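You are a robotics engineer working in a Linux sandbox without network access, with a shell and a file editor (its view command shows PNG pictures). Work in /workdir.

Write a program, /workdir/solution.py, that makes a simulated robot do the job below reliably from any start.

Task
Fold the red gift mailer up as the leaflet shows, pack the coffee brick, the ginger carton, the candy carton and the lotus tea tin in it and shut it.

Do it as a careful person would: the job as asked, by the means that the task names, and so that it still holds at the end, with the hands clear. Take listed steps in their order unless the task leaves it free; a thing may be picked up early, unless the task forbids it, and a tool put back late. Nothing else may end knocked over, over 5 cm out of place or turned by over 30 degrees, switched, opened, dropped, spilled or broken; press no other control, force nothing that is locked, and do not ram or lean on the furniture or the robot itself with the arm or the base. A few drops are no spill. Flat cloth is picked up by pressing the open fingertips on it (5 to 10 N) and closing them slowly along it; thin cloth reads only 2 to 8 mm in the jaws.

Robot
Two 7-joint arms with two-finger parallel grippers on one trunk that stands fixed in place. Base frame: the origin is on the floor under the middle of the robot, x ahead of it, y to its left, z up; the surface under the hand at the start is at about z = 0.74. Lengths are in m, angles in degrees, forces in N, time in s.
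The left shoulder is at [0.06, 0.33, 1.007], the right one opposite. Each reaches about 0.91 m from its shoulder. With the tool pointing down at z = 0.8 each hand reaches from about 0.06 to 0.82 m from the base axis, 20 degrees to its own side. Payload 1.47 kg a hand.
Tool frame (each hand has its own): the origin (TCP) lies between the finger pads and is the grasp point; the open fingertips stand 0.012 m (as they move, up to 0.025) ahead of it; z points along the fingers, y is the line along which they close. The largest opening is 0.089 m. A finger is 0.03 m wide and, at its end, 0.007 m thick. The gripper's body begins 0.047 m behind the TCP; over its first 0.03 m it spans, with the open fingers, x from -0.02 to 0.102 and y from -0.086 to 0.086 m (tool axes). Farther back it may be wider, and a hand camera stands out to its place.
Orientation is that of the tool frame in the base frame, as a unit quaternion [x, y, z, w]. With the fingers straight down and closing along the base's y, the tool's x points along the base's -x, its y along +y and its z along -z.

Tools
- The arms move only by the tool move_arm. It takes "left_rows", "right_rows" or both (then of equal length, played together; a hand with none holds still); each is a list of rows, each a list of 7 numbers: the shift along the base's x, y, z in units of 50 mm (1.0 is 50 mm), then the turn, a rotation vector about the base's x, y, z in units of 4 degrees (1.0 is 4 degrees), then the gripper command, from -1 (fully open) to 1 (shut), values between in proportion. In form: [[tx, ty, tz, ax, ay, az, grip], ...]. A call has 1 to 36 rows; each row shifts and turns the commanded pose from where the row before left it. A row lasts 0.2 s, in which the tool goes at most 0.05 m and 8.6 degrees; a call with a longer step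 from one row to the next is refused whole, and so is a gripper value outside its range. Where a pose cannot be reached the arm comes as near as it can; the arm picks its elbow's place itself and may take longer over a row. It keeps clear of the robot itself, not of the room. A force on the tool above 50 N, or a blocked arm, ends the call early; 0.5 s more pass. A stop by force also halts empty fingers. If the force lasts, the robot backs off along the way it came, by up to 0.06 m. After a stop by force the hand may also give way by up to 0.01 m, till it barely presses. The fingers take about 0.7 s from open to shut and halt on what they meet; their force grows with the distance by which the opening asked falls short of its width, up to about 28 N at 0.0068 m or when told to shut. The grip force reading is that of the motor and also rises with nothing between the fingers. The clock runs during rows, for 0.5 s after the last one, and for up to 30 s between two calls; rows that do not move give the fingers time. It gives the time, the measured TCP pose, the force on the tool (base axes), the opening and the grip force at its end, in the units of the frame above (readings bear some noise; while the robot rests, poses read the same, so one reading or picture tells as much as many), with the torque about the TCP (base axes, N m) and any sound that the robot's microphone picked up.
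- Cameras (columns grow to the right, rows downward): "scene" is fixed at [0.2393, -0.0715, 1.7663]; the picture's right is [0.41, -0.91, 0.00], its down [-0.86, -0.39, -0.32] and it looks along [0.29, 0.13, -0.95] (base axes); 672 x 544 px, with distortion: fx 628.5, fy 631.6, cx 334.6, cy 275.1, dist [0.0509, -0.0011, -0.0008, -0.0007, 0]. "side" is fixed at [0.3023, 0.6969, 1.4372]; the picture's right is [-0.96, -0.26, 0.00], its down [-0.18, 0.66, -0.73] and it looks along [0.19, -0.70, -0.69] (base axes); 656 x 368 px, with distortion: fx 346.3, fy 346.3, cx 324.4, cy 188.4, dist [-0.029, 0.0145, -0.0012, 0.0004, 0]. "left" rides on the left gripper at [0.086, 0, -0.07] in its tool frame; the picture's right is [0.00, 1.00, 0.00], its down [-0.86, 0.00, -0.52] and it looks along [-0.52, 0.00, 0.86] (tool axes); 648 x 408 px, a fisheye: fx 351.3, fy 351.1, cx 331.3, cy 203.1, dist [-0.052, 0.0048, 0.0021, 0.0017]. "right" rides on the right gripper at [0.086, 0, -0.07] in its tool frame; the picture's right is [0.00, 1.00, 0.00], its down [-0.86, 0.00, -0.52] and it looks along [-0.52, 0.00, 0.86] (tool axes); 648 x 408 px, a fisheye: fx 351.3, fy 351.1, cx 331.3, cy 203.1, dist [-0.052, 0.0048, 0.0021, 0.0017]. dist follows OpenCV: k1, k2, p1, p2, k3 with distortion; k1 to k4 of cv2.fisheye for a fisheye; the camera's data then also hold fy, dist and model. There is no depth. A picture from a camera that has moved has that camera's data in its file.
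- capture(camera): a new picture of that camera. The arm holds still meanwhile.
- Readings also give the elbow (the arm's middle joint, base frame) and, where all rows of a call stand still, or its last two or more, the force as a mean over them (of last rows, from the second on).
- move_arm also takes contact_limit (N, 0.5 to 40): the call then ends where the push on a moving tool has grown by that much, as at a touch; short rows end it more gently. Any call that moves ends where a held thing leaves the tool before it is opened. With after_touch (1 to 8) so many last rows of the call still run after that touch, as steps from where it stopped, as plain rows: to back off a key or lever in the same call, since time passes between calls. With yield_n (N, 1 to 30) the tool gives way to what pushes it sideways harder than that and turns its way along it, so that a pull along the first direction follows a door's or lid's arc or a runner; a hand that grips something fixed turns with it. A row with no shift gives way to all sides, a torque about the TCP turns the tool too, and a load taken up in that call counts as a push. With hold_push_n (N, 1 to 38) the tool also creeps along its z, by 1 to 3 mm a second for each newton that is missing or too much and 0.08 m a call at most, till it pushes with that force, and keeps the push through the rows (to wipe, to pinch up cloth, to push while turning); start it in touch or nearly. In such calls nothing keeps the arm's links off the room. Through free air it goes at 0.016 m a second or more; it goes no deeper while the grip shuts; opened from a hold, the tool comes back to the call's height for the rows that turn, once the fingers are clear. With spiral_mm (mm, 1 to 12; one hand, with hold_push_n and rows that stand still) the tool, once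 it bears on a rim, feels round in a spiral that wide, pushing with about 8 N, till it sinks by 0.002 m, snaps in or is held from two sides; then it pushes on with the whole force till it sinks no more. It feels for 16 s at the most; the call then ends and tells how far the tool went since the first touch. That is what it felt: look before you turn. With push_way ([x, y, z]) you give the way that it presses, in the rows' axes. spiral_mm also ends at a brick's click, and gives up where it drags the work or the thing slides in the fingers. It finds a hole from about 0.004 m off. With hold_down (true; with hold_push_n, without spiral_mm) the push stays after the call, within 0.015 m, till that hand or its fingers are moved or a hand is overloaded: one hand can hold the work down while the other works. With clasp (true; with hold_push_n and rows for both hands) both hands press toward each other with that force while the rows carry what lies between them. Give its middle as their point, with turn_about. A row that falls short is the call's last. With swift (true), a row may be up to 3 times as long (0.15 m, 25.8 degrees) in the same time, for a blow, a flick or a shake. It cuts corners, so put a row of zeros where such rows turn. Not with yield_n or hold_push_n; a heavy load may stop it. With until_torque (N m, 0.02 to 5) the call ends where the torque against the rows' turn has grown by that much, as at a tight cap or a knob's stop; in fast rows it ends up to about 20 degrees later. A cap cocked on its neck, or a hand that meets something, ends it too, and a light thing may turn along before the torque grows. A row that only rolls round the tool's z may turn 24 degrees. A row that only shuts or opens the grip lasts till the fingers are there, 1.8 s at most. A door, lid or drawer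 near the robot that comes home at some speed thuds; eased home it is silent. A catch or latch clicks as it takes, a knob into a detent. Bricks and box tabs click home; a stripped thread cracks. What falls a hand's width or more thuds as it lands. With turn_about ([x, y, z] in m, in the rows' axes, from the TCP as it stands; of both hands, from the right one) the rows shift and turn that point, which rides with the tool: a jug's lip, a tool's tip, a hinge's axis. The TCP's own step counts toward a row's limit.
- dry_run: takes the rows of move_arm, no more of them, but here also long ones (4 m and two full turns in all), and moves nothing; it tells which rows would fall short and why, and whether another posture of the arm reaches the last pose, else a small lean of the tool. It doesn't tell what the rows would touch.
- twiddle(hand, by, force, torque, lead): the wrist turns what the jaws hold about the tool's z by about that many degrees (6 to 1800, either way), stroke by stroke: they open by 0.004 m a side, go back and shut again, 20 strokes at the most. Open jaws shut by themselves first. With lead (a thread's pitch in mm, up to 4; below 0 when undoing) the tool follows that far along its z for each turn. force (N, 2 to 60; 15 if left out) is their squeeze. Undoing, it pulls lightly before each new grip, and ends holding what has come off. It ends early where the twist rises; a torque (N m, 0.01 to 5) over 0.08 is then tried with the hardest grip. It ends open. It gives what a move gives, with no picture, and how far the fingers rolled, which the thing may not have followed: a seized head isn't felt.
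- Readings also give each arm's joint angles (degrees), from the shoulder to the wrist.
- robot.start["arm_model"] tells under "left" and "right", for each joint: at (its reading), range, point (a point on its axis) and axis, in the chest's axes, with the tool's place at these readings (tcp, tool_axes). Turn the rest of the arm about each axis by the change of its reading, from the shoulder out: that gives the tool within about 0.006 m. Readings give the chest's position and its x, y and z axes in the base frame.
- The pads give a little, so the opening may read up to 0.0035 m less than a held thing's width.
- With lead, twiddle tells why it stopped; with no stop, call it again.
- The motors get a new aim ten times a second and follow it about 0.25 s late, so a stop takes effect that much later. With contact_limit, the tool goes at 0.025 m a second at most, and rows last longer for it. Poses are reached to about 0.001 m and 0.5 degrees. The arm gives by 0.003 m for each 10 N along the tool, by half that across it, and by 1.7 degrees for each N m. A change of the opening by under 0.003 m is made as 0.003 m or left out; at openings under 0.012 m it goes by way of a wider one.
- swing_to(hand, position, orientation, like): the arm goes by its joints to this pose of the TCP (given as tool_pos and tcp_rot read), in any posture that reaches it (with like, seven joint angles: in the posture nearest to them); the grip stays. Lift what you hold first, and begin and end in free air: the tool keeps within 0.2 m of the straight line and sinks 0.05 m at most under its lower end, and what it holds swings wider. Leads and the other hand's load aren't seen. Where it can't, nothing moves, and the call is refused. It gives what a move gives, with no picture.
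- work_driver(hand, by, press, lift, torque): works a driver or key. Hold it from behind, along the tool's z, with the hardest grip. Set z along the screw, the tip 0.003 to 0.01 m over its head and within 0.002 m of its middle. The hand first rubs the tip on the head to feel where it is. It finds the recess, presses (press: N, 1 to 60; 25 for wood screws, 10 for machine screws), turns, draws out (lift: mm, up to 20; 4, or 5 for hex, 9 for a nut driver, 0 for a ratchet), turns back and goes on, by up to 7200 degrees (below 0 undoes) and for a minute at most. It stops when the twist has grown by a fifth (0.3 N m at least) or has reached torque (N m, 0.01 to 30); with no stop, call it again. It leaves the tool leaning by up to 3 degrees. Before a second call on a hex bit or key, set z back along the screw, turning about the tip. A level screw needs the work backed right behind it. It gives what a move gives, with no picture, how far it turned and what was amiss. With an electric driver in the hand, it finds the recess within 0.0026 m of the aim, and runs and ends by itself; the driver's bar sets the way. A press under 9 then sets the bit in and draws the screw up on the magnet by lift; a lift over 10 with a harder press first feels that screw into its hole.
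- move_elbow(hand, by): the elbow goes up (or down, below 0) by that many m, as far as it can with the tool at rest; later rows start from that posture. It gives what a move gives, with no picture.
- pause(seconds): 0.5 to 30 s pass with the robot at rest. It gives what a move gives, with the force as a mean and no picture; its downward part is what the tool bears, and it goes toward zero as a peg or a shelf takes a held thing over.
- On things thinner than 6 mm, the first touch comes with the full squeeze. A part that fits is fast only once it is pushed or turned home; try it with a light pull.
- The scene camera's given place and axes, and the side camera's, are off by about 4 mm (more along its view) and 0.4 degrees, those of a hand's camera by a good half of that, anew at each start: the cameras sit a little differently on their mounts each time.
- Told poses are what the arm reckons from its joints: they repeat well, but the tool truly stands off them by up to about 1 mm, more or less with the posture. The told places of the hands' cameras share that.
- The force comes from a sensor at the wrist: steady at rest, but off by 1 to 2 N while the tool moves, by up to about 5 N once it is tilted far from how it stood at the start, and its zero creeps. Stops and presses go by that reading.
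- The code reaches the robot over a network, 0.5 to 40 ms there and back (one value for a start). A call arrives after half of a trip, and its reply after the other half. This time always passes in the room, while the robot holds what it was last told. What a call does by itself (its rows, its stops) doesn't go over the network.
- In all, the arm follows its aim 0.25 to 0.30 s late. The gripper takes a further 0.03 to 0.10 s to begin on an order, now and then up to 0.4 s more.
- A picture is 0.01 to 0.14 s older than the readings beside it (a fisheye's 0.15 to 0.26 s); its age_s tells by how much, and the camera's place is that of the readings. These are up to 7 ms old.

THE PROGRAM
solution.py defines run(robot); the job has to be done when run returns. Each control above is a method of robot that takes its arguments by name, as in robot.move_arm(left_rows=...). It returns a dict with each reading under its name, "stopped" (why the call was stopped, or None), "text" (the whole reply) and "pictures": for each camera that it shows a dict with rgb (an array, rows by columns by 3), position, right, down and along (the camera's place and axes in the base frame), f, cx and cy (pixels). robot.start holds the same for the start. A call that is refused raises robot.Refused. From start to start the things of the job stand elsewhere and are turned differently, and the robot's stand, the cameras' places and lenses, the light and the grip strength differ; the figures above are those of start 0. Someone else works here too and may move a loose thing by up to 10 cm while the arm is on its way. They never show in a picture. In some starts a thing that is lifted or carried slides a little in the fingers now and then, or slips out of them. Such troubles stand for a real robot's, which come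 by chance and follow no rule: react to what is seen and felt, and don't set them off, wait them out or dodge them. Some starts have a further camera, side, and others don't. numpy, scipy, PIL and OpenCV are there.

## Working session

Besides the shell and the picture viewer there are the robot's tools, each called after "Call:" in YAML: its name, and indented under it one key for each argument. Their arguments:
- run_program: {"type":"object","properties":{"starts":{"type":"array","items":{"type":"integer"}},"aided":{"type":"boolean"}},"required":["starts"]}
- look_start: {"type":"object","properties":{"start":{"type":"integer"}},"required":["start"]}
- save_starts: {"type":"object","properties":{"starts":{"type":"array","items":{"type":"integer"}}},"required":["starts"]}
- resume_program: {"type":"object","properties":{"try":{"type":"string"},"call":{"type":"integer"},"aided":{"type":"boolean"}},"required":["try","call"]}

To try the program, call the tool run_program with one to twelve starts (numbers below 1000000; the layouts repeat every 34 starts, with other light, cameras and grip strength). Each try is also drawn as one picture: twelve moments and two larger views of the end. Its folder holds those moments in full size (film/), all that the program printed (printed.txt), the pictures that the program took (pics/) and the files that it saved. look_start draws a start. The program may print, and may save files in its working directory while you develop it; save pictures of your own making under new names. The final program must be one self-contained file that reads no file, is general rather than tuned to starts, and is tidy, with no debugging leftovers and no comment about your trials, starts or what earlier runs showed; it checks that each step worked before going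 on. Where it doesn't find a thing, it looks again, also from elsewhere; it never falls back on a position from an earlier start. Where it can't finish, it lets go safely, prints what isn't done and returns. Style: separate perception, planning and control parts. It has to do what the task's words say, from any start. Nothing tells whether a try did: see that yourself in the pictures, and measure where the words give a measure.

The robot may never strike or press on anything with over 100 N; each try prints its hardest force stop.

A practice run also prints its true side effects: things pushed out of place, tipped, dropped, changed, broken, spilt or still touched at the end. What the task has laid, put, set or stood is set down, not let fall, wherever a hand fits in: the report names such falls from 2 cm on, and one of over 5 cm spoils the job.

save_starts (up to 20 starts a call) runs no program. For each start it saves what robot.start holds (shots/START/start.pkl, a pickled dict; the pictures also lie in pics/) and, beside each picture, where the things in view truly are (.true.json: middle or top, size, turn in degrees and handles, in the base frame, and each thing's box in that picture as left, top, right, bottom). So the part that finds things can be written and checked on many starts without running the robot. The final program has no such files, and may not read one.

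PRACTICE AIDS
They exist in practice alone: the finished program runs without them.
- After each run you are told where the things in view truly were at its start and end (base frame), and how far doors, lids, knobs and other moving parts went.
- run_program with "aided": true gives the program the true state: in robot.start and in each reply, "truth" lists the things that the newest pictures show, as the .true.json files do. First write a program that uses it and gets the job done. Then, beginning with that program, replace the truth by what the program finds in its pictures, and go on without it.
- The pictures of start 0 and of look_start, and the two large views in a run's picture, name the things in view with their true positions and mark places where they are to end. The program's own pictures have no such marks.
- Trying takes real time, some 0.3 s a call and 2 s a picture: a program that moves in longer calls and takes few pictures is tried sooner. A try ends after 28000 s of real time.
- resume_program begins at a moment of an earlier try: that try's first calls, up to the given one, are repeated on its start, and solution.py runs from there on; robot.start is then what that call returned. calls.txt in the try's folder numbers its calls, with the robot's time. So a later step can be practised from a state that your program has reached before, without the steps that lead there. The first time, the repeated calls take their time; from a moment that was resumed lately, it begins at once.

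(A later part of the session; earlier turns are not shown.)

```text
1 13.6 [-73.  41. 110.  93. -39. 100. -56.]
   see blank [ 446.8 -144.1   33.2] err [-0.2 -0.1  0.2]  n 1182 1.00
   see coffee brick [419.3 231.9  35.5] err [-0.7 -1.1  0.5] n 192 0.79 like 0.98
   see ginger carton [741.5 198.5  10.2] err [0.5 0.5 1.2] n 130 0.68 like 1.00
   see candy carton [ 596.9 -376.5  -73.2] err [-0.1  0.5 -0.2] n 256 0.96 like 0.99
   see lotus tea tin [ 449.8 -450.    -0. ] err [ 1.8 -0.   0. ] n 92 0.84 like 1.00

start 47: the program ran to its end; ended at 23 s after 17 calls; force stops 0; side effects: none; picture: runs/055_start47/film.png
truly, at the start (base frame, m): red gift mailer middle [0.579, 0.069, 0.741], turned -78.0 degrees; coffee brick middle [0.506, 0.425, 0.753], turned -146.0 degrees; red gift mailer inside top [0.583, 0.07, 0.743], turned -78.0 degrees; ginger carton middle [0.634, 0.311, 0.752], turned 118.0 degrees; candy carton middle [0.679, -0.194, 0.751], turned -67.0 degrees; lotus tea tin middle [0.556, -0.263, 0.753], turned -24.0 degrees; red gift mailer left front ear middle [0.466, 0.174, 0.741], turned to -0.0 degrees (shut 90.0, open 0.0); red gift mailer right front ear middle [0.52, -0.074, 0.741], turned to -0.0 degrees (shut 90.0, open 0.0); red gift mailer left inner wall middle [0.537, 0.263, 0.741], turned to 0.0 degrees (shut 90.0, open 0.0); red gift mailer left wall top middle [0.544, 0.231, 0.741], turned to 0.0 degrees (shut 90.0, open 0.0); red gift mailer left outer wall middle [0.551, 0.199, 0.741], turned to -0.0 degrees (shut 90.0, open 0.0); red gift mailer front wall middle [0.492, 0.05, 0.741], turned to 0.0 degrees (shut 90.0, open 0.0); red gift mailer right outer wall middle [0.608, -0.061, 0.741], turned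 to -0.0 degrees (shut 90.0, open 0.0); red gift mailer right wall top middle [0.615, -0.093, 0.741], turned to 0.0 degrees (shut 90.0, open 0.0); red gift mailer right inner wall middle [0.621, -0.125, 0.741], turned to 0.0 degrees (shut 90.0, open 0.0); red gift mailer left back ear middle [0.639, 0.212, 0.741], turned to 0.0 degrees (shut 90.0, open 0.0)
truly, at the end (base frame, m): red gift mailer middle [0.579, 0.069, 0.741], turned -78.0 degrees; coffee brick middle [0.506, 0.425, 0.753], turned -146.0 degrees; red gift mailer inside top [0.583, 0.07, 0.743], turned -78.0 degrees; ginger carton middle [0.634, 0.311, 0.752], turned 118.0 degrees; candy carton middle [0.679, -0.194, 0.751], turned -67.0 degrees; lotus tea tin middle [0.556, -0.263, 0.753], turned -24.0 degrees; red gift mailer left front ear middle [0.466, 0.174, 0.741], turned to -0.0 degrees (shut 90.0, open 0.0); red gift mailer left outer wall middle [0.551, 0.199, 0.741], turned to -0.0 degrees (shut 90.0, open 0.0); red gift mailer left wall top middle [0.544, 0.231, 0.741], turned to 0.0 degrees (shut 90.0, open 0.0); red gift mailer right front ear middle [0.52, -0.074, 0.741], turned to -0.0 degrees (shut 90.0, open 0.0); red gift mailer left inner wall middle [0.537, 0.263, 0.741], turned to 0.0 degrees (shut 90.0, open 0.0); red gift mailer front wall middle [0.492, 0.05, 0.741], turned to 0.0 degrees (shut 90.0, open 0.0); red gift mailer right inner wall middle [0.621, -0.125, 0.741], turned to 0.0 degrees (shut 90.0, open 0.0); red gift mailer right wall top middle [0.615, -0.093, 0.741], turned to 0.0 degrees (shut 90.0, open 0.0); red gift mailer left back ear middle [0.639, 0.212, 0.741], turned to 0.0 degrees (shut 90.0, open 0.0); red gift mailer right outer wall middle [0.608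, -0.061, 0.741], turned to -0.0 degrees (shut 90.0, open 0.0)
truly, parts that move: red gift mailer left front ear turns from 90 (shut) to 0 (open) degrees: -0 at the start, -0 to -0 on the way, -0 at the end; red gift mailer right front ear turns from 90 (shut) to 0 (open) degrees: -0 at the start, -0 to -0 on the way, -0 at the end; red gift mailer left inner wall turns from 90 (shut) to 0 (open) degrees: 0 at the start, 0 to 0 on the way, 0 at the end; red gift mailer left wall top turns from 90 (shut) to 0 (open) degrees: 0 at the start, 0 to 0 on the way, 0 at the end; red gift mailer left outer wall turns from 90 (shut) to 0 (open) degrees: -0 at the start, -0 to -0 on the way, -0 at the end; red gift mailer front wall turns from 90 (shut) to 0 (open) degrees: 0 at the start, 0 to 0 on the way, 0 at the end; red gift mailer right outer wall turns from 90 (shut) to 0 (open) degrees: -0 at the start, -0 to -0 on the way, -0 at the end; red gift mailer right wall top turns from 90 (shut) to 0 (open) degrees: 0 at the start, 0 to 0 on the way, 0 at the end
1 1.9 [  9.  -3.  -5.  96.  -0.  87. -86.]
1 4.8 [-72.  41. 110.  93. -39. 101. -56.]
-1 6.8 [  8.  -2.  -4.  96.   0.  87. -86.]
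-1 9.9 [-73.  41. 110.  93. -39. 100. -56.]
   see blank [578.8  69.9 -77.7] err [-0.2  0.9  0.3]  n 1424 1.00
   see coffee brick [505.5 423.9  35.8] err [-0.5 -1.1  1.8] n 160 0.88 like 0.96
   see ginger carton [634.7 311.4 -63.6] err [ 0.7  0.4 -1.6] n 192 0.82 like 1.00
   see candy carton [ 680.1 -192.7  -66.6] err [1.1 1.3 0.4] n 172 0.96 like 1.00
   see lotus tea tin [ 555.8 -260.5   -0. ] err [-0.2  2.5  0. ] n 174 0.75 like 0.97
```

```bash
cd /workdir && ls && wc -l src/* dev/* && cat src/a_geometry.py src/c_control.py
```

```text
__pycache__
dev
old
pics
runs
shots
solution.py
src
start0
view
     197 src/a_geometry.py
     448 src/b_vision.py
     153 src/c_control.py
     180 src/d_goods.py
     121 src/e_blank.py
     341 src/f_fold.py
      61 src/f_pack.py
     116 src/g_lid.py
      24 dev/arm.py
  100852 dev/blank.npy
       8 dev/crop.py
      28 dev/e1.py
      36 dev/e2.py
      22 dev/e3.py
      24 dev/e4.py
      19 dev/e5.py
      29 dev/geo.py
       7 dev/go.py
      59 dev/ikfit.py
       5 dev/j1.py
      11 dev/j2.py
      15 dev/j3.py
      16 dev/j4.py
      14 dev/j5.py
       6 dev/j6.py
      20 dev/j7.py
       5 dev/j8.py
      10 dev/j9.py
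      73 dev/jsim.py
      26 dev/kin.py
     119 dev/lib0.py
      16 dev/log.py
       9 dev/m1.py
      30 dev/m2.py
       2 dev/mk.sh
      25 dev/mock.py
      41 dev/post.py
      70 dev/real.py
      20 dev/sgo.py
     217 dev/sim.py
       9 dev/summ.py
       6 dev/sv.py
       7 dev/t1.py
      18 dev/vv.py
  103515 total
"""Fold the red gift mailer, pack the four goods in it and shut it.

Lengths are in mm and angles in degrees; poses are 4 x 4 matrices in the base frame.
"""
import cv2
import numpy as np
from scipy import ndimage
from scipy.spatial.transform import Rotation

# ======================================================================================
# Geometry
# ======================================================================================

X, Y, Z = np.eye(3)
TABLE = 740.0
LEFT, RIGHT = -1, 1
SIDES = (LEFT, RIGHT)
NAME = {LEFT: "left", RIGHT: "right"}


class Trouble(Exception):
    """A step did not work."""


class Slipped(Trouble):
    """A thing left the fingers that carried it."""


def sin(angle):
    return np.sin(np.radians(angle))


def cos(angle):
    return np.cos(np.radians(angle))


def wrap(angle, period=360.0):
    return (angle + period / 2) % period - period / 2


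def unit(vector):
    vector = np.asarray(vector, float)
    return vector / np.linalg.norm(vector)


def shift(x=0.0, y=0.0, z=0.0):
    pose = np.eye(4)
    pose[:3, 3] = x, y, z
    return pose


def turn(axis, angle, through=(0, 0, 0)):
    pose = np.eye(4)
    pose[:3, :3] = cv2.Rodrigues(unit(axis) * np.radians(angle))[0]
    pose[:3, 3] = through - pose[:3, :3] @ through
    return pose


def inverse(pose):
    return np.linalg.inv(pose)


def apply(pose, points):
    return np.asarray(points, float) @ pose[:3, :3].T + pose[:3, 3]


def on_table(x, y, yaw):
    return shift(x, y, TABLE) @ turn(Z, yaw)


def yaw_of(pose):
    return np.degrees(np.arctan2(pose[1, 0], pose[0, 0]))


def rotation_between(start, end):
    return np.degrees(Rotation.from_matrix(end[:3, :3] @ start[:3, :3].T).as_rotvec())


def blend(start, end, share):
    pose = np.eye(4)
    pose[:3, :3] = Rotation.from_rotvec(np.radians(rotation_between(start, end)) * share).as_matrix() @ start[:3, :3]
    pose[:3, 3] = start[:3, 3] + share * (end[:3, 3] - start[:3, 3])
    return pose


def apart(first, second):
    """How far two poses are apart, a degree counting as 3 mm."""
    return np.linalg.norm(first[:3, 3] - second[:3, 3]) + 3 * np.linalg.norm(rotation_between(first, second))


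def steps(start, end, size):
    """Evenly spaced values after start up to end, at most size apart."""
    return np.linspace(start, end, int(np.ceil(abs(end - start) / size)) + 1)[1:]


# The mailer's frame lies on the table under the middle of its floor, with y toward the lid.
CARD = 2.7
MID = CARD / 2
WALL_Y, WALL_HEIGHT = 60.5, 59.1
EAR_X, EAR_LENGTH = 100.0, 56.5
SIDE_X, STRIP, INNER_HEIGHT = 103.3, 6.8, 57.3
LID_Y, TUCK_Y, WING_X = 119.6, 237.2, 91.8
CHAIN_END = SIDE_X + WALL_HEIGHT + STRIP + INNER_HEIGHT


def _panels():
    """Each panel's parent, a point on its crease, the crease's axis and its flat outline."""
    def band(x0, x1, y0, y1):
        return [(x0, y0), (x1, y0), (x1, y1), (x0, y1)]

    ear = [(100, 64), (154, 64), (156.5, 66), (156.5, 101), (131, 114.5), (100, 117)]
    wing = [(91.8, 122), (103, 124), (118, 137), (132, 156), (142, 172), (142, 212), (91.8, 230)]
    tuck = [(87, TUCK_Y), (87, 269), (82, 283), (67, 289.5)]
    top = SIDE_X + WALL_HEIGHT
    inner = [(top + STRIP, -57.5), (CHAIN_END, -54.5), (CHAIN_END, 54.5), (top + STRIP, 57.5)]
    panels = {
        "floor": (None, None, None, band(-SIDE_X, SIDE_X, -WALL_Y, WALL_Y)),
        "front": ("floor", (0, -WALL_Y), -X, band(-EAR_X, EAR_X, -119, -WALL_Y)),
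        "back": ("floor", (0, WALL_Y), X, band(-EAR_X, EAR_X, WALL_Y, LID_Y)),
        "lid": ("back", (0, LID_Y), X, band(-WING_X, WING_X, LID_Y, TUCK_Y)),
        "tuck": ("lid", (0, TUCK_Y), X, tuck + [(-x, y) for x, y in tuck[::-1]]),
    }
    for side in SIDES:
        for name, parent, x, outline in (
                ("outer", "floor", SIDE_X, band(SIDE_X, top, -61.5, 61.5)),
                ("strip", ("outer", side), top, band(top, top + STRIP, -57.5, 57.5)),
                ("inner", ("strip", side), top + STRIP, inner),
                ("front ear", "front", EAR_X, [(x, -y) for x, y in ear]),
                ("back ear", "back", EAR_X, ear),
                ("wing", "lid", WING_X, wing)):
            panels[name, side] = (parent, (side * x, 0), -side * Y, [(side * u, v) for u, v in outline])
    return panels


PANELS = _panels()


def folded(panel, angles):
    """Where a panel of the flat blank goes when the creases stand at these angles."""
    parent, point, axis, _ = PANELS[panel]
    if parent is None:
        return np.eye(4)
    return folded(parent, angles) @ turn(axis, angles.get(panel, 0.0), np.array([*point, MID]))


def tipped(box, height, angle):
    """The mailer lifted by its front crease, with the floor sloping up toward the back by an angle."""
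    return raised(box, height) @ turn(X, angle, np.array([0, -WALL_Y, MID]))


GOODS = {
    "coffee brick": (78.0, 48.0, 26.0),
    "ginger carton": (70.0, 44.0, 24.0),
    "candy carton": (74.0, 40.0, 22.0),
    "lotus tea tin": (50.0, 50.0, 26.0),
}

FULL_GAP = 88.8


def finger_reach(gap):
    """How far the fingertips stand ahead of the TCP at this opening."""
    return np.sqrt(55.0 ** 2 - (gap / 2 - 9) ** 2) - 29.65


def tool(point, along, camera, gap=0.0, offset=(0.0, 0.0)):
    """The tool pose whose fingers run along a direction, with the hand's camera toward another.

    The given point is where the fingertips' middle goes, or the spot at an offset from it.
    """
    z = unit(along)
    x = unit(np.asarray(camera, float) - z * np.dot(camera, z))
    pose = shift(*point)
    pose[:3, :3] = np.stack([x, np.cross(z, x), z], axis=1)
    return pose @ shift(-offset[0], -offset[1], -finger_reach(gap))


def leaning(toward_x=0.0, toward_y=0.0):
    """The fingers' direction for a hand whose body leans by these angles."""
    return -(turn(X, -toward_y) @ turn(Y, toward_x))[:3, 2]


def bearing(pose, side):
    """Where a hand's camera points: 0 toward the robot, 90 toward the other hand, 180 ahead."""
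    return wrap(np.degrees(np.arctan2(side * pose[1, 0], -pose[0, 0])) - 135) + 135


def moved_to(pose, point):
    return shift(*np.subtract(point, pose[:3, 3])) @ pose


def backed(pose, distance):
    return pose @ shift(z=-distance)


def raised(pose, height):
    return shift(z=height) @ pose


# ======================================================================================
# Control
# ======================================================================================

# Joint angles from which an arm stays clear of its limits; the camera's bearing is added to the last one.
ELBOW_UP = (-10, 5, 10, 112, 0, 72, -180)
ELBOW_OUT = (-70, 60, 95, 125, -50, 70, -130)
ELBOW_WIDE = (-60, 88, 95, 115, -60, 80, -125)


class Arms:
    """Moves the hands through tool poses and keeps track of what they were told."""

    def __init__(self, robot):
        self.robot = robot
        self.reading = robot.start
        self.aim = {side: self.pose(side) for side in SIDES}
        self.asked = {side: self.gap(side) if self.gap(side) > 11 else 0.0 for side in SIDES}

    def pose(self, side):
        pose = shift(*np.multiply(self.reading[NAME[side] + "_tool_pos"], 1000))
        pose[:3, :3] = Rotation.from_quat(self.reading[NAME[side] + "_tcp_rot"]).as_matrix()
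        return pose

    def gap(self, side):
        return 1000 * self.reading[NAME[side] + "_grip_width"]

    def force(self, side):
        steady = self.reading.get(NAME[side] + "_mean force")
        return np.array(self.reading[NAME[side] + "_wrist_force"] if steady is None else steady)

    def _row(self, side, move=(0, 0, 0), spin=(0, 0, 0)):
        grip = np.clip(1 - 2 * self.asked[side] / FULL_GAP, -1, 1)
        return [*(float(v) / 50 for v in move), *(float(v) / 4 for v in spin), float(grip)]

    def _play(self, rows, **options):
        self.reading = self.robot.move_arm(**{NAME[side] + "_rows": rows[side] for side in rows}, **options)
        return self.reading["stopped"]

    def _rows(self, paths, pace, spin_pace, settle):
        """Rows for all hands, and for each row the number of the waypoint that it leads to."""
        rows, leads = {side: [] for side in paths}, []
        for index in range(max(map(len, paths.values()))):
            legs, count = {}, 1
            for side, path in paths.items():
                goal = path[min(index, len(path) - 1)]
                goal, self.asked[side] = goal if isinstance(goal, tuple) else (goal, self.asked[side])
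                legs[side] = goal[:3, 3] - self.aim[side][:3, 3], rotation_between(self.aim[side], goal)
                count = max(count, np.linalg.norm(legs[side][0]) / pace, np.linalg.norm(legs[side][1]) / spin_pace)
                self.aim[side] = goal
            count = int(np.ceil(count - 1e-6))
            leads += [index] * count
            for side, (move, spin) in legs.items():
                rows[side] += [self._row(side, move / count, spin / count)] * count
        for side in rows:
            rows[side] += [self._row(side)] * settle
        return rows, leads + leads[-1:] * settle

    def move(self, paths, pace=45.0, spin_pace=8.4, settle=0, carrying=False):
        """Play the hands' paths together; a waypoint is a pose or a (pose, opening) pair."""
        for attempt in range(3):
            rows, leads = self._rows(paths, pace, spin_pace, settle)
            for first in range(0, len(leads), 36):
                stopped = self._play({side: rows[side][first:first + 36] for side in rows})
                if stopped:
                    break
            else:
                goals = {side: [self.aim[side]] for side in paths}
                try:
                    return self._check_arrival(paths, settle)
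                except Trouble:
                    if attempt:
                        raise
                    paths = goals
                    continue
            self.aim.update({side: self.pose(side) for side in paths})
            if "left the tool" not in stopped:
                raise Trouble("a move was stopped: " + stopped)
            if carrying:
                raise Slipped(stopped)
            paths = {side: self._rest_of(side, path) for side, path in paths.items()}
        raise Trouble("a move was stopped again and again")

    def _rest_of(self, side, path):
        places = [(goal[0] if isinstance(goal, tuple) else goal)[:3, 3] for goal in path]
        return path[int(np.argmin(np.linalg.norm(places - self.aim[side][:3, 3], axis=1))):]

    def _check_arrival(self, sides, settled=False):
        """Make sure that the hands got there; a free hand at rest also shows where its aim truly lies."""
        for side in sides:
            pose = self.pose(side)
            miss = np.linalg.norm(pose[:3, 3] - self.aim[side][:3, 3])
            twist = np.linalg.norm(rotation_between(pose, self.aim[side]))
            if miss > 4 + 0.8 * np.linalg.norm(self.force(side)) or twist > 4:
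                self.aim[side] = pose
                raise Trouble(f"the {NAME[side]} hand fell short of a pose by {miss:.0f} mm and {twist:.0f} degrees")
            if settled and np.linalg.norm(self.force(side)) < 2.5:
                self.aim[side] = blend(self.aim[side], pose, 0.5)

    def go(self, side, *path, **options):
        self.move({side: list(path)}, **options)

    def feel(self, side, goal, newtons):
        """Go straight toward a pose until the tool meets something; tells whether it did."""
        rows, _ = self._rows({side: [goal]}, 4.0, 8.4, 0)
        stopped = self._play(rows, contact_limit=newtons)
        if stopped:
            self.aim[side] = self.pose(side)
        return bool(stopped)

    def grip(self, gaps):
        """Open or shut the fingers where the hands stand."""
        self.asked.update(gaps)
        self._play({side: [self._row(side)] * 2 for side in gaps})

    def roll(self, side, angle):
        count = int(np.ceil(abs(angle) / 23))
        self._play({side: [self._row(side, spin=self.aim[side][:3, 2] * angle / count)] * count})
        self.aim[side] = self.aim[side] @ turn(Z, angle)

    def press(self, side, newtons, rows=8):
        """Bear down with the fingertips, and keep doing so while the other hand works."""
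        self._play({side: [self._row(side)] * rows}, hold_push_n=newtons, push_way=[0.0, 0.0, -1.0], hold_down=True)
        self.aim[side] = self.pose(side)

    def lift_off(self, side):
        """End a press by rising clear of it."""
        self._play({side: [self._row(side, move=25 * Z)] * 2 + [self._row(side)]})
        self.aim[side] = self.pose(side)

    def swing(self, side, pose, posture=ELBOW_OUT):
        """Go to a pose through free air, into the posture nearest to the given one."""
        joints = (*posture[:6], posture[6] + bearing(pose, side))
        self.reading = self.robot.swing_to(
            hand=NAME[side], position=(pose[:3, 3] / 1000).tolist(),
            orientation=Rotation.from_matrix(pose[:3, :3]).as_quat().tolist(), like=[float(a) for a in joints])
        self.aim[side] = pose
        self._check_arrival([side])

    def stand(self, poses, posture=ELBOW_OUT):
        """Bring the hands to rest in free air, each in a good posture."""
        self.move({side: [pose] for side, pose in poses.items()})
        for side, pose in poses.items():
            self.swing(side, pose, posture)

    def relax(self, side):
        """Take the strain out of an arm that bears on something."""
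        self.go(side, shift(*(self.pose(side) - self.aim[side])[:3, 3]) @ self.aim[side], settle=1)

    def wait(self, seconds):
        self.reading = self.robot.pause(seconds=seconds)
```

```bash
cd /workdir && cat src/b_vision.py
```

```text
# ======================================================================================
# Perception
# ======================================================================================

CELL = 5.0
GRID = np.stack(np.meshgrid(np.arange(150, 1150, CELL), np.arange(-850, 850, CELL), [TABLE], indexing="ij"), -1)[:, :, 0]
LETTERING = cv2.getStructuringElement(cv2.MORPH_ELLIPSE, (9, 9))


def ramp(values, low, high):
    return np.clip((values - low) / (high - low), 0, 1).astype(np.float32)


class View:
    """One picture, with its colours taken relative to the table's wood."""

    def __init__(self, camera, picture, fingers=()):
        self.camera, self.lens = camera, picture
        self.told = shift(*np.multiply(picture["position"], 1000))
        self.told[:3, :3] = np.array([picture["right"], picture["down"], picture["along"]]).T
        self.pose = self.told
        rgb = cv2.GaussianBlur(picture["rgb"].astype(np.float32), (0, 0), 0.9) + 4
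        log = np.log(rgb)
        colour = np.dstack([log[..., 0] - log[..., 1], log[..., 2] - log[..., 1], log.mean(2)])
        wood = self._wood_colour(colour)
        warm, blue, light = np.moveaxis(colour - wood, 2, 0)
        unlike = np.hypot((warm + blue) / 0.09, (warm - blue + 0.25 * np.minimum(light, 0)) / 0.2)
        self.wood = cv2.morphologyEx(ramp(unlike, 1.5, 0.8) * ramp(light, -1.1, -0.7), cv2.MORPH_OPEN, LETTERING)
        self.red = ramp(warm, 0.3, 0.5) * ramp(warm + blue, 0.45, 0.65)
        self.redness = np.maximum(rgb[..., 0] - rgb[..., 1] * np.exp(wood[0]), 0).astype(np.float32)
        self.clear = np.ones_like(self.wood)
        for corners in fingers:
            cv2.fillConvexPoly(self.clear, cv2.convexHull(np.round(self.pixels(corners)).astype(np.int32)), 0)
        black = ramp(light, -1.0, -1.3) * ramp(warm, 0.08, -0.02) * ramp(blue, 0.05, 0.15)
        self.like = {
            "coffee brick": ramp(warm, -0.2, -0.1) * ramp(warm + blue, -0.25, -0.1) * ramp(light, 0.1, -0.2)
            * (1 - self.wood) * (1 - self.red) * (1 - black) * self.clear,
            "ginger carton": ramp(warm + blue, -0.15, -0.3) * ramp(warm, -0.25, -0.15),
            "candy carton": ramp(blue, 0.1, 0.18) * ramp(warm, -0.05, -0.12) * ramp(warm, -0.38, -0.28) * ramp(light, -0.3, 0.1),
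            "lotus tea tin": ramp(warm, -0.27, -0.38) * ramp(light, -1.8, -1.4),
        }

    def _wood_colour(self, colour):
        pixels = self.pixels(GRID[40:120, 60:-60].reshape(-1, 3))
        samples = np.stack([read(colour[..., channel], pixels) for channel in range(3)], 1)
        middle = np.array([0.18, -0.3, 4.9])
        for reach in (0.18, 0.1, 0.06):
            near = samples[(np.abs(samples - middle) < (reach, reach, 0.9)).all(1)]
            middle = np.median(near, 0) if len(near) > 40 else middle
        return middle

    def pixels(self, points, pose=None):
        local = apply(inverse(self.pose if pose is None else pose), points)
        k = self.lens["dist"]
        if self.lens["model"] == "fisheye":
            radius = np.maximum(np.hypot(local[..., 0], local[..., 1]), 1e-9)
            angle = np.arctan2(radius, local[..., 2])
            scale = angle * np.polyval([k[3], k[2], k[1], k[0], 1], np.minimum(angle, 1.5) ** 2) / radius
            u, v = local[..., 0] * scale, local[..., 1] * scale
        else:
            a, b = local[..., 0] / local[..., 2], local[..., 1] / local[..., 2]
            square = a * a + b * b
            scale = np.polyval([k[4], k[1], k[0], 1], square)
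            u = a * scale + 2 * k[2] * a * b + k[3] * (square + 2 * a * a)
            v = b * scale + k[2] * (square + 2 * b * b) + 2 * k[3] * a * b
        return np.stack([self.lens["f"] * u + self.lens["cx"], self.lens["fy"] * v + self.lens["cy"]], -1)

    def at(self, layer, points):
        return read(layer, self.pixels(points))


def read(layer, pixels):
    """A layer's values at these pixels; 0 outside the picture."""
    return ndimage.map_coordinates(layer, [pixels[..., 1], pixels[..., 0]], order=1, mode="constant")


def dotted(corners, spacing):
    """Points along a closed polygon, and the side's direction at each."""
    points, tangents = [], []
    for start, end in zip(corners, np.roll(corners, -1, 0)):
        count = max(1, round(np.linalg.norm(end - start) / spacing))
        points += [start + (end - start) * (index + 0.5) / count for index in range(count)]
        tangents += [unit(end - start)] * count
    return np.array(points), np.array(tangents)


class Face:
    """A flat face of a thing, as points along its rim and across it, in the frame of the part that bears it."""

    def __init__(self, part, corners, normal):
        corners = np.array(corners, float)
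        self.part, self.normal = part, np.array(normal, float)
        self.rim, tangents = dotted(corners, 6.0)
        self.outward = np.cross(tangents, self.normal)
        self.outward *= np.sign(np.sum(self.outward * (self.rim - corners.mean(0))))
        self.border = np.concatenate([np.linspace(a, b, 6, endpoint=False) for a, b in zip(corners, np.roll(corners, -1, 0))])
        spokes = dotted(corners, 25.0)[0] - corners.mean(0)
        self.spots = corners.mean(0) + np.concatenate([0.85 * spokes, 0.45 * spokes[::2]])


MAILER_FACES = [Face(panel, [(x, y, z) for x, y in outline], way * Z)
                for panel, (*_, outline) in PANELS.items() for z, way in ((0, -1), (CARD, 1))]


def faces_of(name):
    length, width, height = GOODS[name]
    if name == "lotus tea tin":
        plan = [(length / 2 * cos(a), length / 2 * sin(a)) for a in range(0, 360, 15)]
    else:
        plan = [(x * length / 2, y * width / 2) for x, y in ((1, 1), (-1, 1), (-1, -1), (1, -1))]
    sides = [Face(name, [(*a, 0), (*b, 0), (*b, height), (*a, height)], unit((b[1] - a[1], a[0] - b[0], 0)))
             for a, b in zip(plan, plan[1:] + plan[:1])]
    return sides + [Face(name, [(x, y, height) for x, y in plan], Z)]


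GOODS_FACES = {name: faces_of(name) for name in GOODS}


def mailer_parts(box, angles):
    parts = {}
    for panel, (parent, point, axis, _) in PANELS.items():
        angle = angles.get(panel, 0.0)
        base = parts.get(parent, box)
        parts[panel] = base @ turn(axis, angle, np.array([*point, MID])) if angle else base
    return parts


def outline_in(view, faces, parts):
    """The rim points that lie on a thing's outline in a picture: their parts, places, pixels and outward directions."""
    facing = [face for face in faces
              if apply(inverse(parts[face.part]), view.pose[:3, 3]) @ face.normal > face.rim[0] @ face.normal]
    covered = np.zeros(view.wood.shape, np.uint8)
    for face in facing:
        cv2.fillPoly(covered, [np.round(8 * view.pixels(apply(parts[face.part], face.border))).astype(np.int32)], 1, shift=3)
    names = [face.part for face in facing for _ in face.rim]
    local = np.concatenate([face.rim for face in facing])
    pixels, beyond, ahead = (
        view.pixels(np.concatenate([apply(parts[face.part], face.rim + nudge(face)) for face in facing]))
        for nudge in (lambda face: 0, lambda face: face.outward, lambda face: np.cross(face.normal, face.outward)))
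    normals = (ahead - pixels)[:, ::-1] * (1, -1)
    normals *= np.sign(np.sum(normals * (beyond - pixels), 1, keepdims=True)) / (np.linalg.norm(normals, axis=1, keepdims=True) + 1e-9)
    sideways = normals[:, ::-1] * (1, -1)
    keep = read(covered.astype(np.float32), pixels - 3 * normals) > 0.5
    for out, along in ((2, 0), (7, 0), (4, 3), (4, -3)):
        keep &= read(covered.astype(np.float32), pixels + out * normals + along * sideways) < 0.5
    return [name for name, kept in zip(names, keep) if kept], local[keep], pixels[keep], normals[keep]


def edge_offsets(view, level, inside, pixels, normals, reach):
    """How far along each normal the thing truly ends against the table; NaN where that isn't seen."""
    offsets = np.arange(-reach - 8, reach + 8.5, 0.5)
    lines = pixels[:, None] + offsets[:, None] * normals[:, None]
    profile = read(level, lines)
    fall = -ndimage.gaussian_filter1d(profile, 1.5, axis=1, order=1)
    within, without = np.roll(read(inside, lines), 6, 1), np.roll(read(view.wood, lines), -12, 1)
    crest = fall == ndimage.maximum_filter1d(fall, 3, axis=1)
    merit = fall * crest * (within > 0.5) * (without > 0.5) * (np.abs(offsets) <= reach) / (1 + (offsets / reach) ** 2)
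    best, rows = merit.argmax(1).clip(1, len(offsets) - 2), np.arange(len(pixels))
    before, peak, after = (fall[rows, best + step] for step in (-1, 0, 1))
    found = (merit[rows, best] > 0) & (peak > 0.05 * profile[rows, (best - 6).clip(0)])
    return np.where(found, offsets[best] + 0.25 * (after - before) / np.maximum(2 * peak - before - after, 1e-9), np.nan)


def mounted(view, error):
    """A camera's pose when it sits off its told place by a shift and a turn."""
    pose = shift(*error[:3])
    pose[:3, :3] = cv2.Rodrigues(np.radians(error[3:]))[0]
    return view.told @ pose


class Fit:
    """Adjusts the figures that place a thing until its outline lies on the edges in the pictures.

    With mounts, the cameras' errors are found along with them.
    """

    def __init__(self, views, faces, layers, place, guess, spread, reaches=(14, 8, 4, 3), mounts=None):
        self.views, self.place, self.count = views, place, len(guess)
        self.cameras = list(mounts or ())
        prior = np.concatenate([guess] + [np.zeros(6) for _ in self.cameras])
        spread = np.concatenate([spread] + [MOUNT_SPREAD[camera] for camera in self.cameras])
        figures = np.concatenate([guess] + [mounts[camera] for camera in self.cameras])
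        for reach in reaches:
            self._match(figures, faces, layers, reach)
            figures = self._solve(figures, prior, spread, max(0.7, reach / 5))
        misses = np.abs(self._misses(figures))
        self.values, self.mounts = figures[:self.count], self._mounts(figures)
        self.support = int(np.sum(misses < 1.5))
        self.share = self.support / max(1, len(misses))

    def _mounts(self, figures):
        return dict(zip(self.cameras, figures[self.count:].reshape(-1, 6)))

    def _match(self, figures, faces, layers, reach):
        parts, mounts, self.matches = self.place(figures[:self.count]), self._mounts(figures), []
        for view in self.views:
            if mounts:
                view.pose = mounted(view, mounts[view.camera])
            names, local, pixels, normals = outline_in(view, faces, parts)
            offsets = edge_offsets(view, *layers(view), pixels, normals, reach)
            seen = np.isfinite(offsets)
            index = np.array([list(parts).index(name) for name in names], int)
            self.matches.append((view, index[seen], local[seen], (pixels + offsets[:, None] * normals)[seen], normals[seen]))

    def _misses(self, figures):
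        poses, mounts, misses = np.array(list(self.place(figures[:self.count]).values())), self._mounts(figures), []
        for view, index, local, targets, normals in self.matches:
            points = np.einsum("nij,nj->ni", poses[index, :3, :3], local) + poses[index, :3, 3]
            pixels = view.pixels(points, mounted(view, mounts[view.camera]) if mounts else None)
            misses.append(np.sum((pixels - targets) * normals, 1))
        return np.concatenate(misses)

    def _solve(self, figures, prior, spread, scale):
        misses = self._misses(figures)
        slopes = np.stack([(self._misses(figures + 0.01 * step) - misses) / 0.01 for step in np.eye(len(figures))], 1)
        change = np.zeros(len(figures))
        for loosening in (4, 3, 2, 1, 1, 1):
            weights = EDGE_WEIGHT / (1 + ((misses + slopes @ change) / (scale * loosening)) ** 2) ** 2
            stiffness = slopes.T @ (slopes * weights[:, None]) + np.diag(spread ** -2.0)
            change = -np.linalg.solve(stiffness, slopes.T @ (weights * misses) + (figures - prior) / spread ** 2)
        self.doubt = np.sqrt(np.diag(np.linalg.inv(stiffness)))
        return figures + change


EDGE_WEIGHT = 0.25
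MOUNT_SPREAD = {"left": [2.5] * 3 + [0.25] * 3, "right": [2.5] * 3 + [0.25] * 3, "scene": [4, 4, 8] + [0.4] * 3}


def red_layers(view):
    return view.redness, view.red


def cover(views, layer, points):
    """How well points lie on what a layer marks rather than on bare table, summed over the last axis but one."""
    return sum(view.at(layer(view) - view.wood, points).sum(-1) for view in views)


def best_place(views, layer, spots, places):
    """Of the places (x, y, yaw) on the table, the one at which a thing's spots are best covered."""
    places = np.asarray(places, float)
    c, s = cos(places[:, 2:]), sin(places[:, 2:])
    points = np.stack([places[:, :1] + c * spots[:, 0] - s * spots[:, 1], places[:, 1:2] + s * spots[:, 0] + c * spots[:, 1],
                       np.broadcast_to(TABLE + spots[:, 2], (len(places), len(spots)))], -1)
    return places[np.argmax(cover(views, layer, points))]


def around(place, reach, step, swing, swing_step):
    shifts, turns = np.arange(-reach, reach + 1e-6, step), np.arange(-swing, swing + 1e-6, swing_step)
    return np.stack(np.meshgrid(shifts, shifts, turns), -1).reshape(-1, 3) + place


def mailer_spots(angles):
    parts = mailer_parts(np.eye(4), angles)
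    return np.concatenate([apply(parts[face.part], face.spots) for face in MAILER_FACES[1::2]])


def search_blank(views):
    """Roughly where the flat blank lies, wherever that is."""
    votes = sum(view.at(view.red - view.wood, GRID) for view in views)
    middle = GRID[np.unravel_index(np.argmax(ndimage.gaussian_filter(np.clip(votes, -1, 1), 70 / CELL)), votes.shape)]
    places = [around((*(middle + apply(turn(Z, yaw), (0, -50, 0)))[:2], yaw), 40, 20, 0, 1) for yaw in range(-180, 180, 8)]
    spots = mailer_spots({})[::2]
    place = best_place(views, lambda view: view.red, spots, np.concatenate(places))
    return best_place(views, lambda view: view.red, spots, around(place, 16, 4, 6, 2))


def finger_hulls(pose, gap):
    """Corner points of boxes round a hand's fingers and their linkage."""
    tip = finger_reach(gap)
    boxes = [((gap / 2 - 1.5, gap / 2 + 14), (tip - 45, tip + 2)), ((5, gap / 2 + 34), (-45, tip - 36))]
    return [apply(pose, [(x, side * y, z) for x in (-17, 17) for y in ys for z in np.linspace(*zs, 4)])
            for side in SIDES for ys, zs in boxes]


def cells_of(points):
    return (np.asarray(points)[..., :2] - GRID[0, 0, :2]) / CELL


def largest(mask):
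    labels, count = ndimage.label(mask)
    return labels == 1 + np.argmax(np.bincount(labels.ravel(), minlength=2)[1:]) if count else mask


class Table:
    """The table top and the leaflet that stands on it, as distances from their borders."""

    def __init__(self, views, box):
        bare = np.sum([view.at(view.wood, GRID) for view in views], 0) > 0.7
        under = np.zeros(bare.shape, np.uint8)
        for face in MAILER_FACES:
            cv2.fillPoly(under, [np.round(cells_of(apply(box, face.border))[:, ::-1]).astype(np.int32)], 1)
        under = ndimage.binary_dilation(under, iterations=3)
        bare = ndimage.binary_opening(bare, iterations=2)
        bare &= largest(bare | under)
        top = np.zeros(bare.shape, np.uint8)
        cv2.fillConvexPoly(top, cv2.convexHull(np.argwhere(bare)[:, ::-1].astype(np.int32)), 1)
        self.inland = ndimage.distance_transform_edt(np.pad(top, 1))[1:-1, 1:-1] * CELL
        self.leaflet = largest(ndimage.binary_opening((self.inland > 10) & ~bare & ~under, iterations=3))
        self.room = ndimage.distance_transform_edt(~self.leaflet) * CELL

    def from_edge(self, points):
        return read(self.inland, cells_of(points)[..., ::-1])

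    def from_leaflet(self, points):
        return read(self.room, cells_of(points)[..., ::-1])


def search_goods(views, name, allowed):
    """Roughly where one of the goods lies, among the allowed cells."""
    def layer(view):
        return view.like[name]

    votes = sum(view.at(layer(view) - 0.5 * view.wood, GRID + 0.7 * GOODS[name][2] * Z) for view in views)
    votes = ndimage.gaussian_filter(votes * allowed, 12 / CELL)
    middle = GRID[np.unravel_index(np.argmax(votes), votes.shape)]
    spots = np.concatenate([face.spots for face in GOODS_FACES[name]])
    places = around((*middle[:2], 0), 30, 3, 0 if name == "lotus tea tin" else 84, 12)
    return best_place(views, lambda view: layer(view) + 0.5 * (1 - view.wood) * view.clear, spots, places)


def fit_goods(views, name, guess):
    return Fit(views, GOODS_FACES[name], lambda view: (1 - view.wood, (1 - view.wood) * view.clear * (1 - view.red)),
               lambda figures: {name: on_table(*figures)}, guess, [10, 10, 0.1 if name == "lotus tea tin" else 20], (8, 5, 3))


def silhouette_match(views, faces, parts):
    """How much red, less bare table, the faces cover in the pictures."""
    points = np.concatenate([apply(parts[face.part], face.border) for face in faces])
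    cuts = np.cumsum([len(face.border) for face in faces])[:-1]
    total = 0.0
    for view in views:
        evidence = (view.red - view.wood)[::3, ::3]
        covered = np.zeros(evidence.shape, np.uint8)
        for polygon in np.split(np.round(view.pixels(points) * 8 / 3).astype(np.int32), cuts):
            cv2.fillPoly(covered, [polygon], 1, shift=3)
        total += np.sum(evidence * covered)
    return total


def climb(views, place, guess, spread):
    """The figures, sought one at a time around a guess, with which the mailer's silhouette fits best."""
    def merit(figures):
        return silhouette_match(views, MAILER_FACES[1::2], place(figures)) - 3 * np.sum(((figures - guess) / spread) ** 2)

    figures = np.array(guess, float)
    for size in (0.7, 0.35, 0.2):
        for step in np.diag(spread) * size:
            figures = max((figures + count * step for count in range(-3, 4)), key=merit)
    return figures


class Mailer:
    """Where the mailer stands and how its creases are bent."""

    def __init__(self, box, angles=()):
        self.box, self.angles = box, dict(angles)

    def figures(self):
        return np.array([*self.box[:2, 3], yaw_of(self.box)])

    def parts(self):
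        return mailer_parts(self.box, self.angles)


def fit_mailer(views, mailer, loose, mounts=None):
    """The mailer as the pictures show it; loose tells by how much which creases may be off."""
    def state(figures):
        return Mailer(on_table(*figures[:3]), {**mailer.angles, **dict(zip(loose, figures[3:]))})

    def place(figures):
        return state(figures).parts()

    guess = np.array([*mailer.figures(), *(mailer.angles.get(panel, 0.0) for panel in loose)])
    spread = np.array([12.0, 12.0, 4.0, *loose.values()])
    fit = Fit(views, MAILER_FACES, red_layers, place, climb(views, place, guess, spread), spread, mounts=mounts)
    return state(fit.values), fit


class Eyes:
    """Takes pictures, and keeps what is known of the cameras, the table and the things on it."""

    def __init__(self, robot, arms):
        self.robot, self.arms = robot, arms
        self.mounts = {camera: np.zeros(6) for camera in MOUNT_SPREAD}
        self.mailer, self.table, self.goods = None, None, {}

    def look(self, *sides, scene=False):
        views = [View(NAME[side], self._picture(NAME[side]), finger_hulls(self.arms.pose(side), self.arms.gap(side)))
                 for side in sides] + ([View("scene", self._picture("scene"))] if scene else [])
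        for view in views:
            view.pose = mounted(view, self.mounts[view.camera])
        return views

    def _picture(self, camera):
        return self.robot.capture(camera=camera)["pictures"][camera]

    def read_table(self, views):
        """Find the flat blank, the table, the leaflet and the goods; the blank also tells the cameras' errors."""
        mailer, fit = fit_mailer(views, Mailer(on_table(*search_blank(views))), {}, self.mounts)
        report("blank", mailer, fit)
        if fit.support < 400:
            raise Trouble("the blank was not found")
        self.mailer, self.mounts = mailer, fit.mounts
        close = [view for view in views if view.camera != "scene"]
        self.table = self.table or Table(close, mailer.box)
        for name in GOODS:
            self.find_goods(name, close)

    def find_mailer(self, views, loose=(), expected=None):
        """Bring the mailer's state up to date, looking farther around if it isn't where it was."""
        mailer = Mailer(self.mailer.box, {**self.mailer.angles, **(expected or {})})
        spots = mailer_spots(mailer.angles)[::2]
        for reach in (0, 120):
            place = best_place(views, lambda view: view.red, spots, around(mailer.figures(), reach, 15, reach / 3, 8))
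            found, fit = fit_mailer(views, Mailer(on_table(*place), mailer.angles), dict(loose))
            report("mailer", found, fit, loose)
            if fit.support > 60 and fit.share > 0.6:
                self.mailer = found
                return found
        raise Trouble("the mailer was not found")

    def find_slope(self, views, box, height, held):
        """How steeply the blank hangs from its front wall."""
        def place(figures):
            slope, back, x, y, z, yaw, roll = figures
            floor = tipped(box @ shift(x, y, z) @ turn(Z, yaw) @ turn(Y, roll), height, slope)
            return mailer_parts(floor, {"front": held + slope, "back": back})

        guess, spread = np.array([-15.0, 0, 0, 0, 0, 0, 0]), np.array([8.0, 1, 2, 2, 2, 1, 1])
        fit = Fit(views, MAILER_FACES, red_layers, place, climb(views, place, guess, spread), spread)
        print("   see slope", fit.values, fit.support, fit.share, LAST.get("red gift mailer", {}).get("tilt"))
        return fit.values[0]

    def find_goods(self, name, views, near=None):
        """Bring the place of one of the goods up to date; tells whether it was seen."""
        allowed = (self.table.inland > 10) & (self.table.room > 10)
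        if near is not None:
            allowed &= np.linalg.norm(GRID - near[:3, 3], axis=2) < 150
        fit = fit_goods(views, name, search_goods(views, name, allowed))
        place = on_table(*fit.values)
        likeness = max(view.at(view.like[name], apply(place, GOODS_FACES[name][-1].spots)).mean() for view in views)
        report(name, place, fit, likeness)
        if fit.support < 12 or fit.share < 0.55 or likeness < 0.3:
            return False
        self.goods[name] = place
        return True
```

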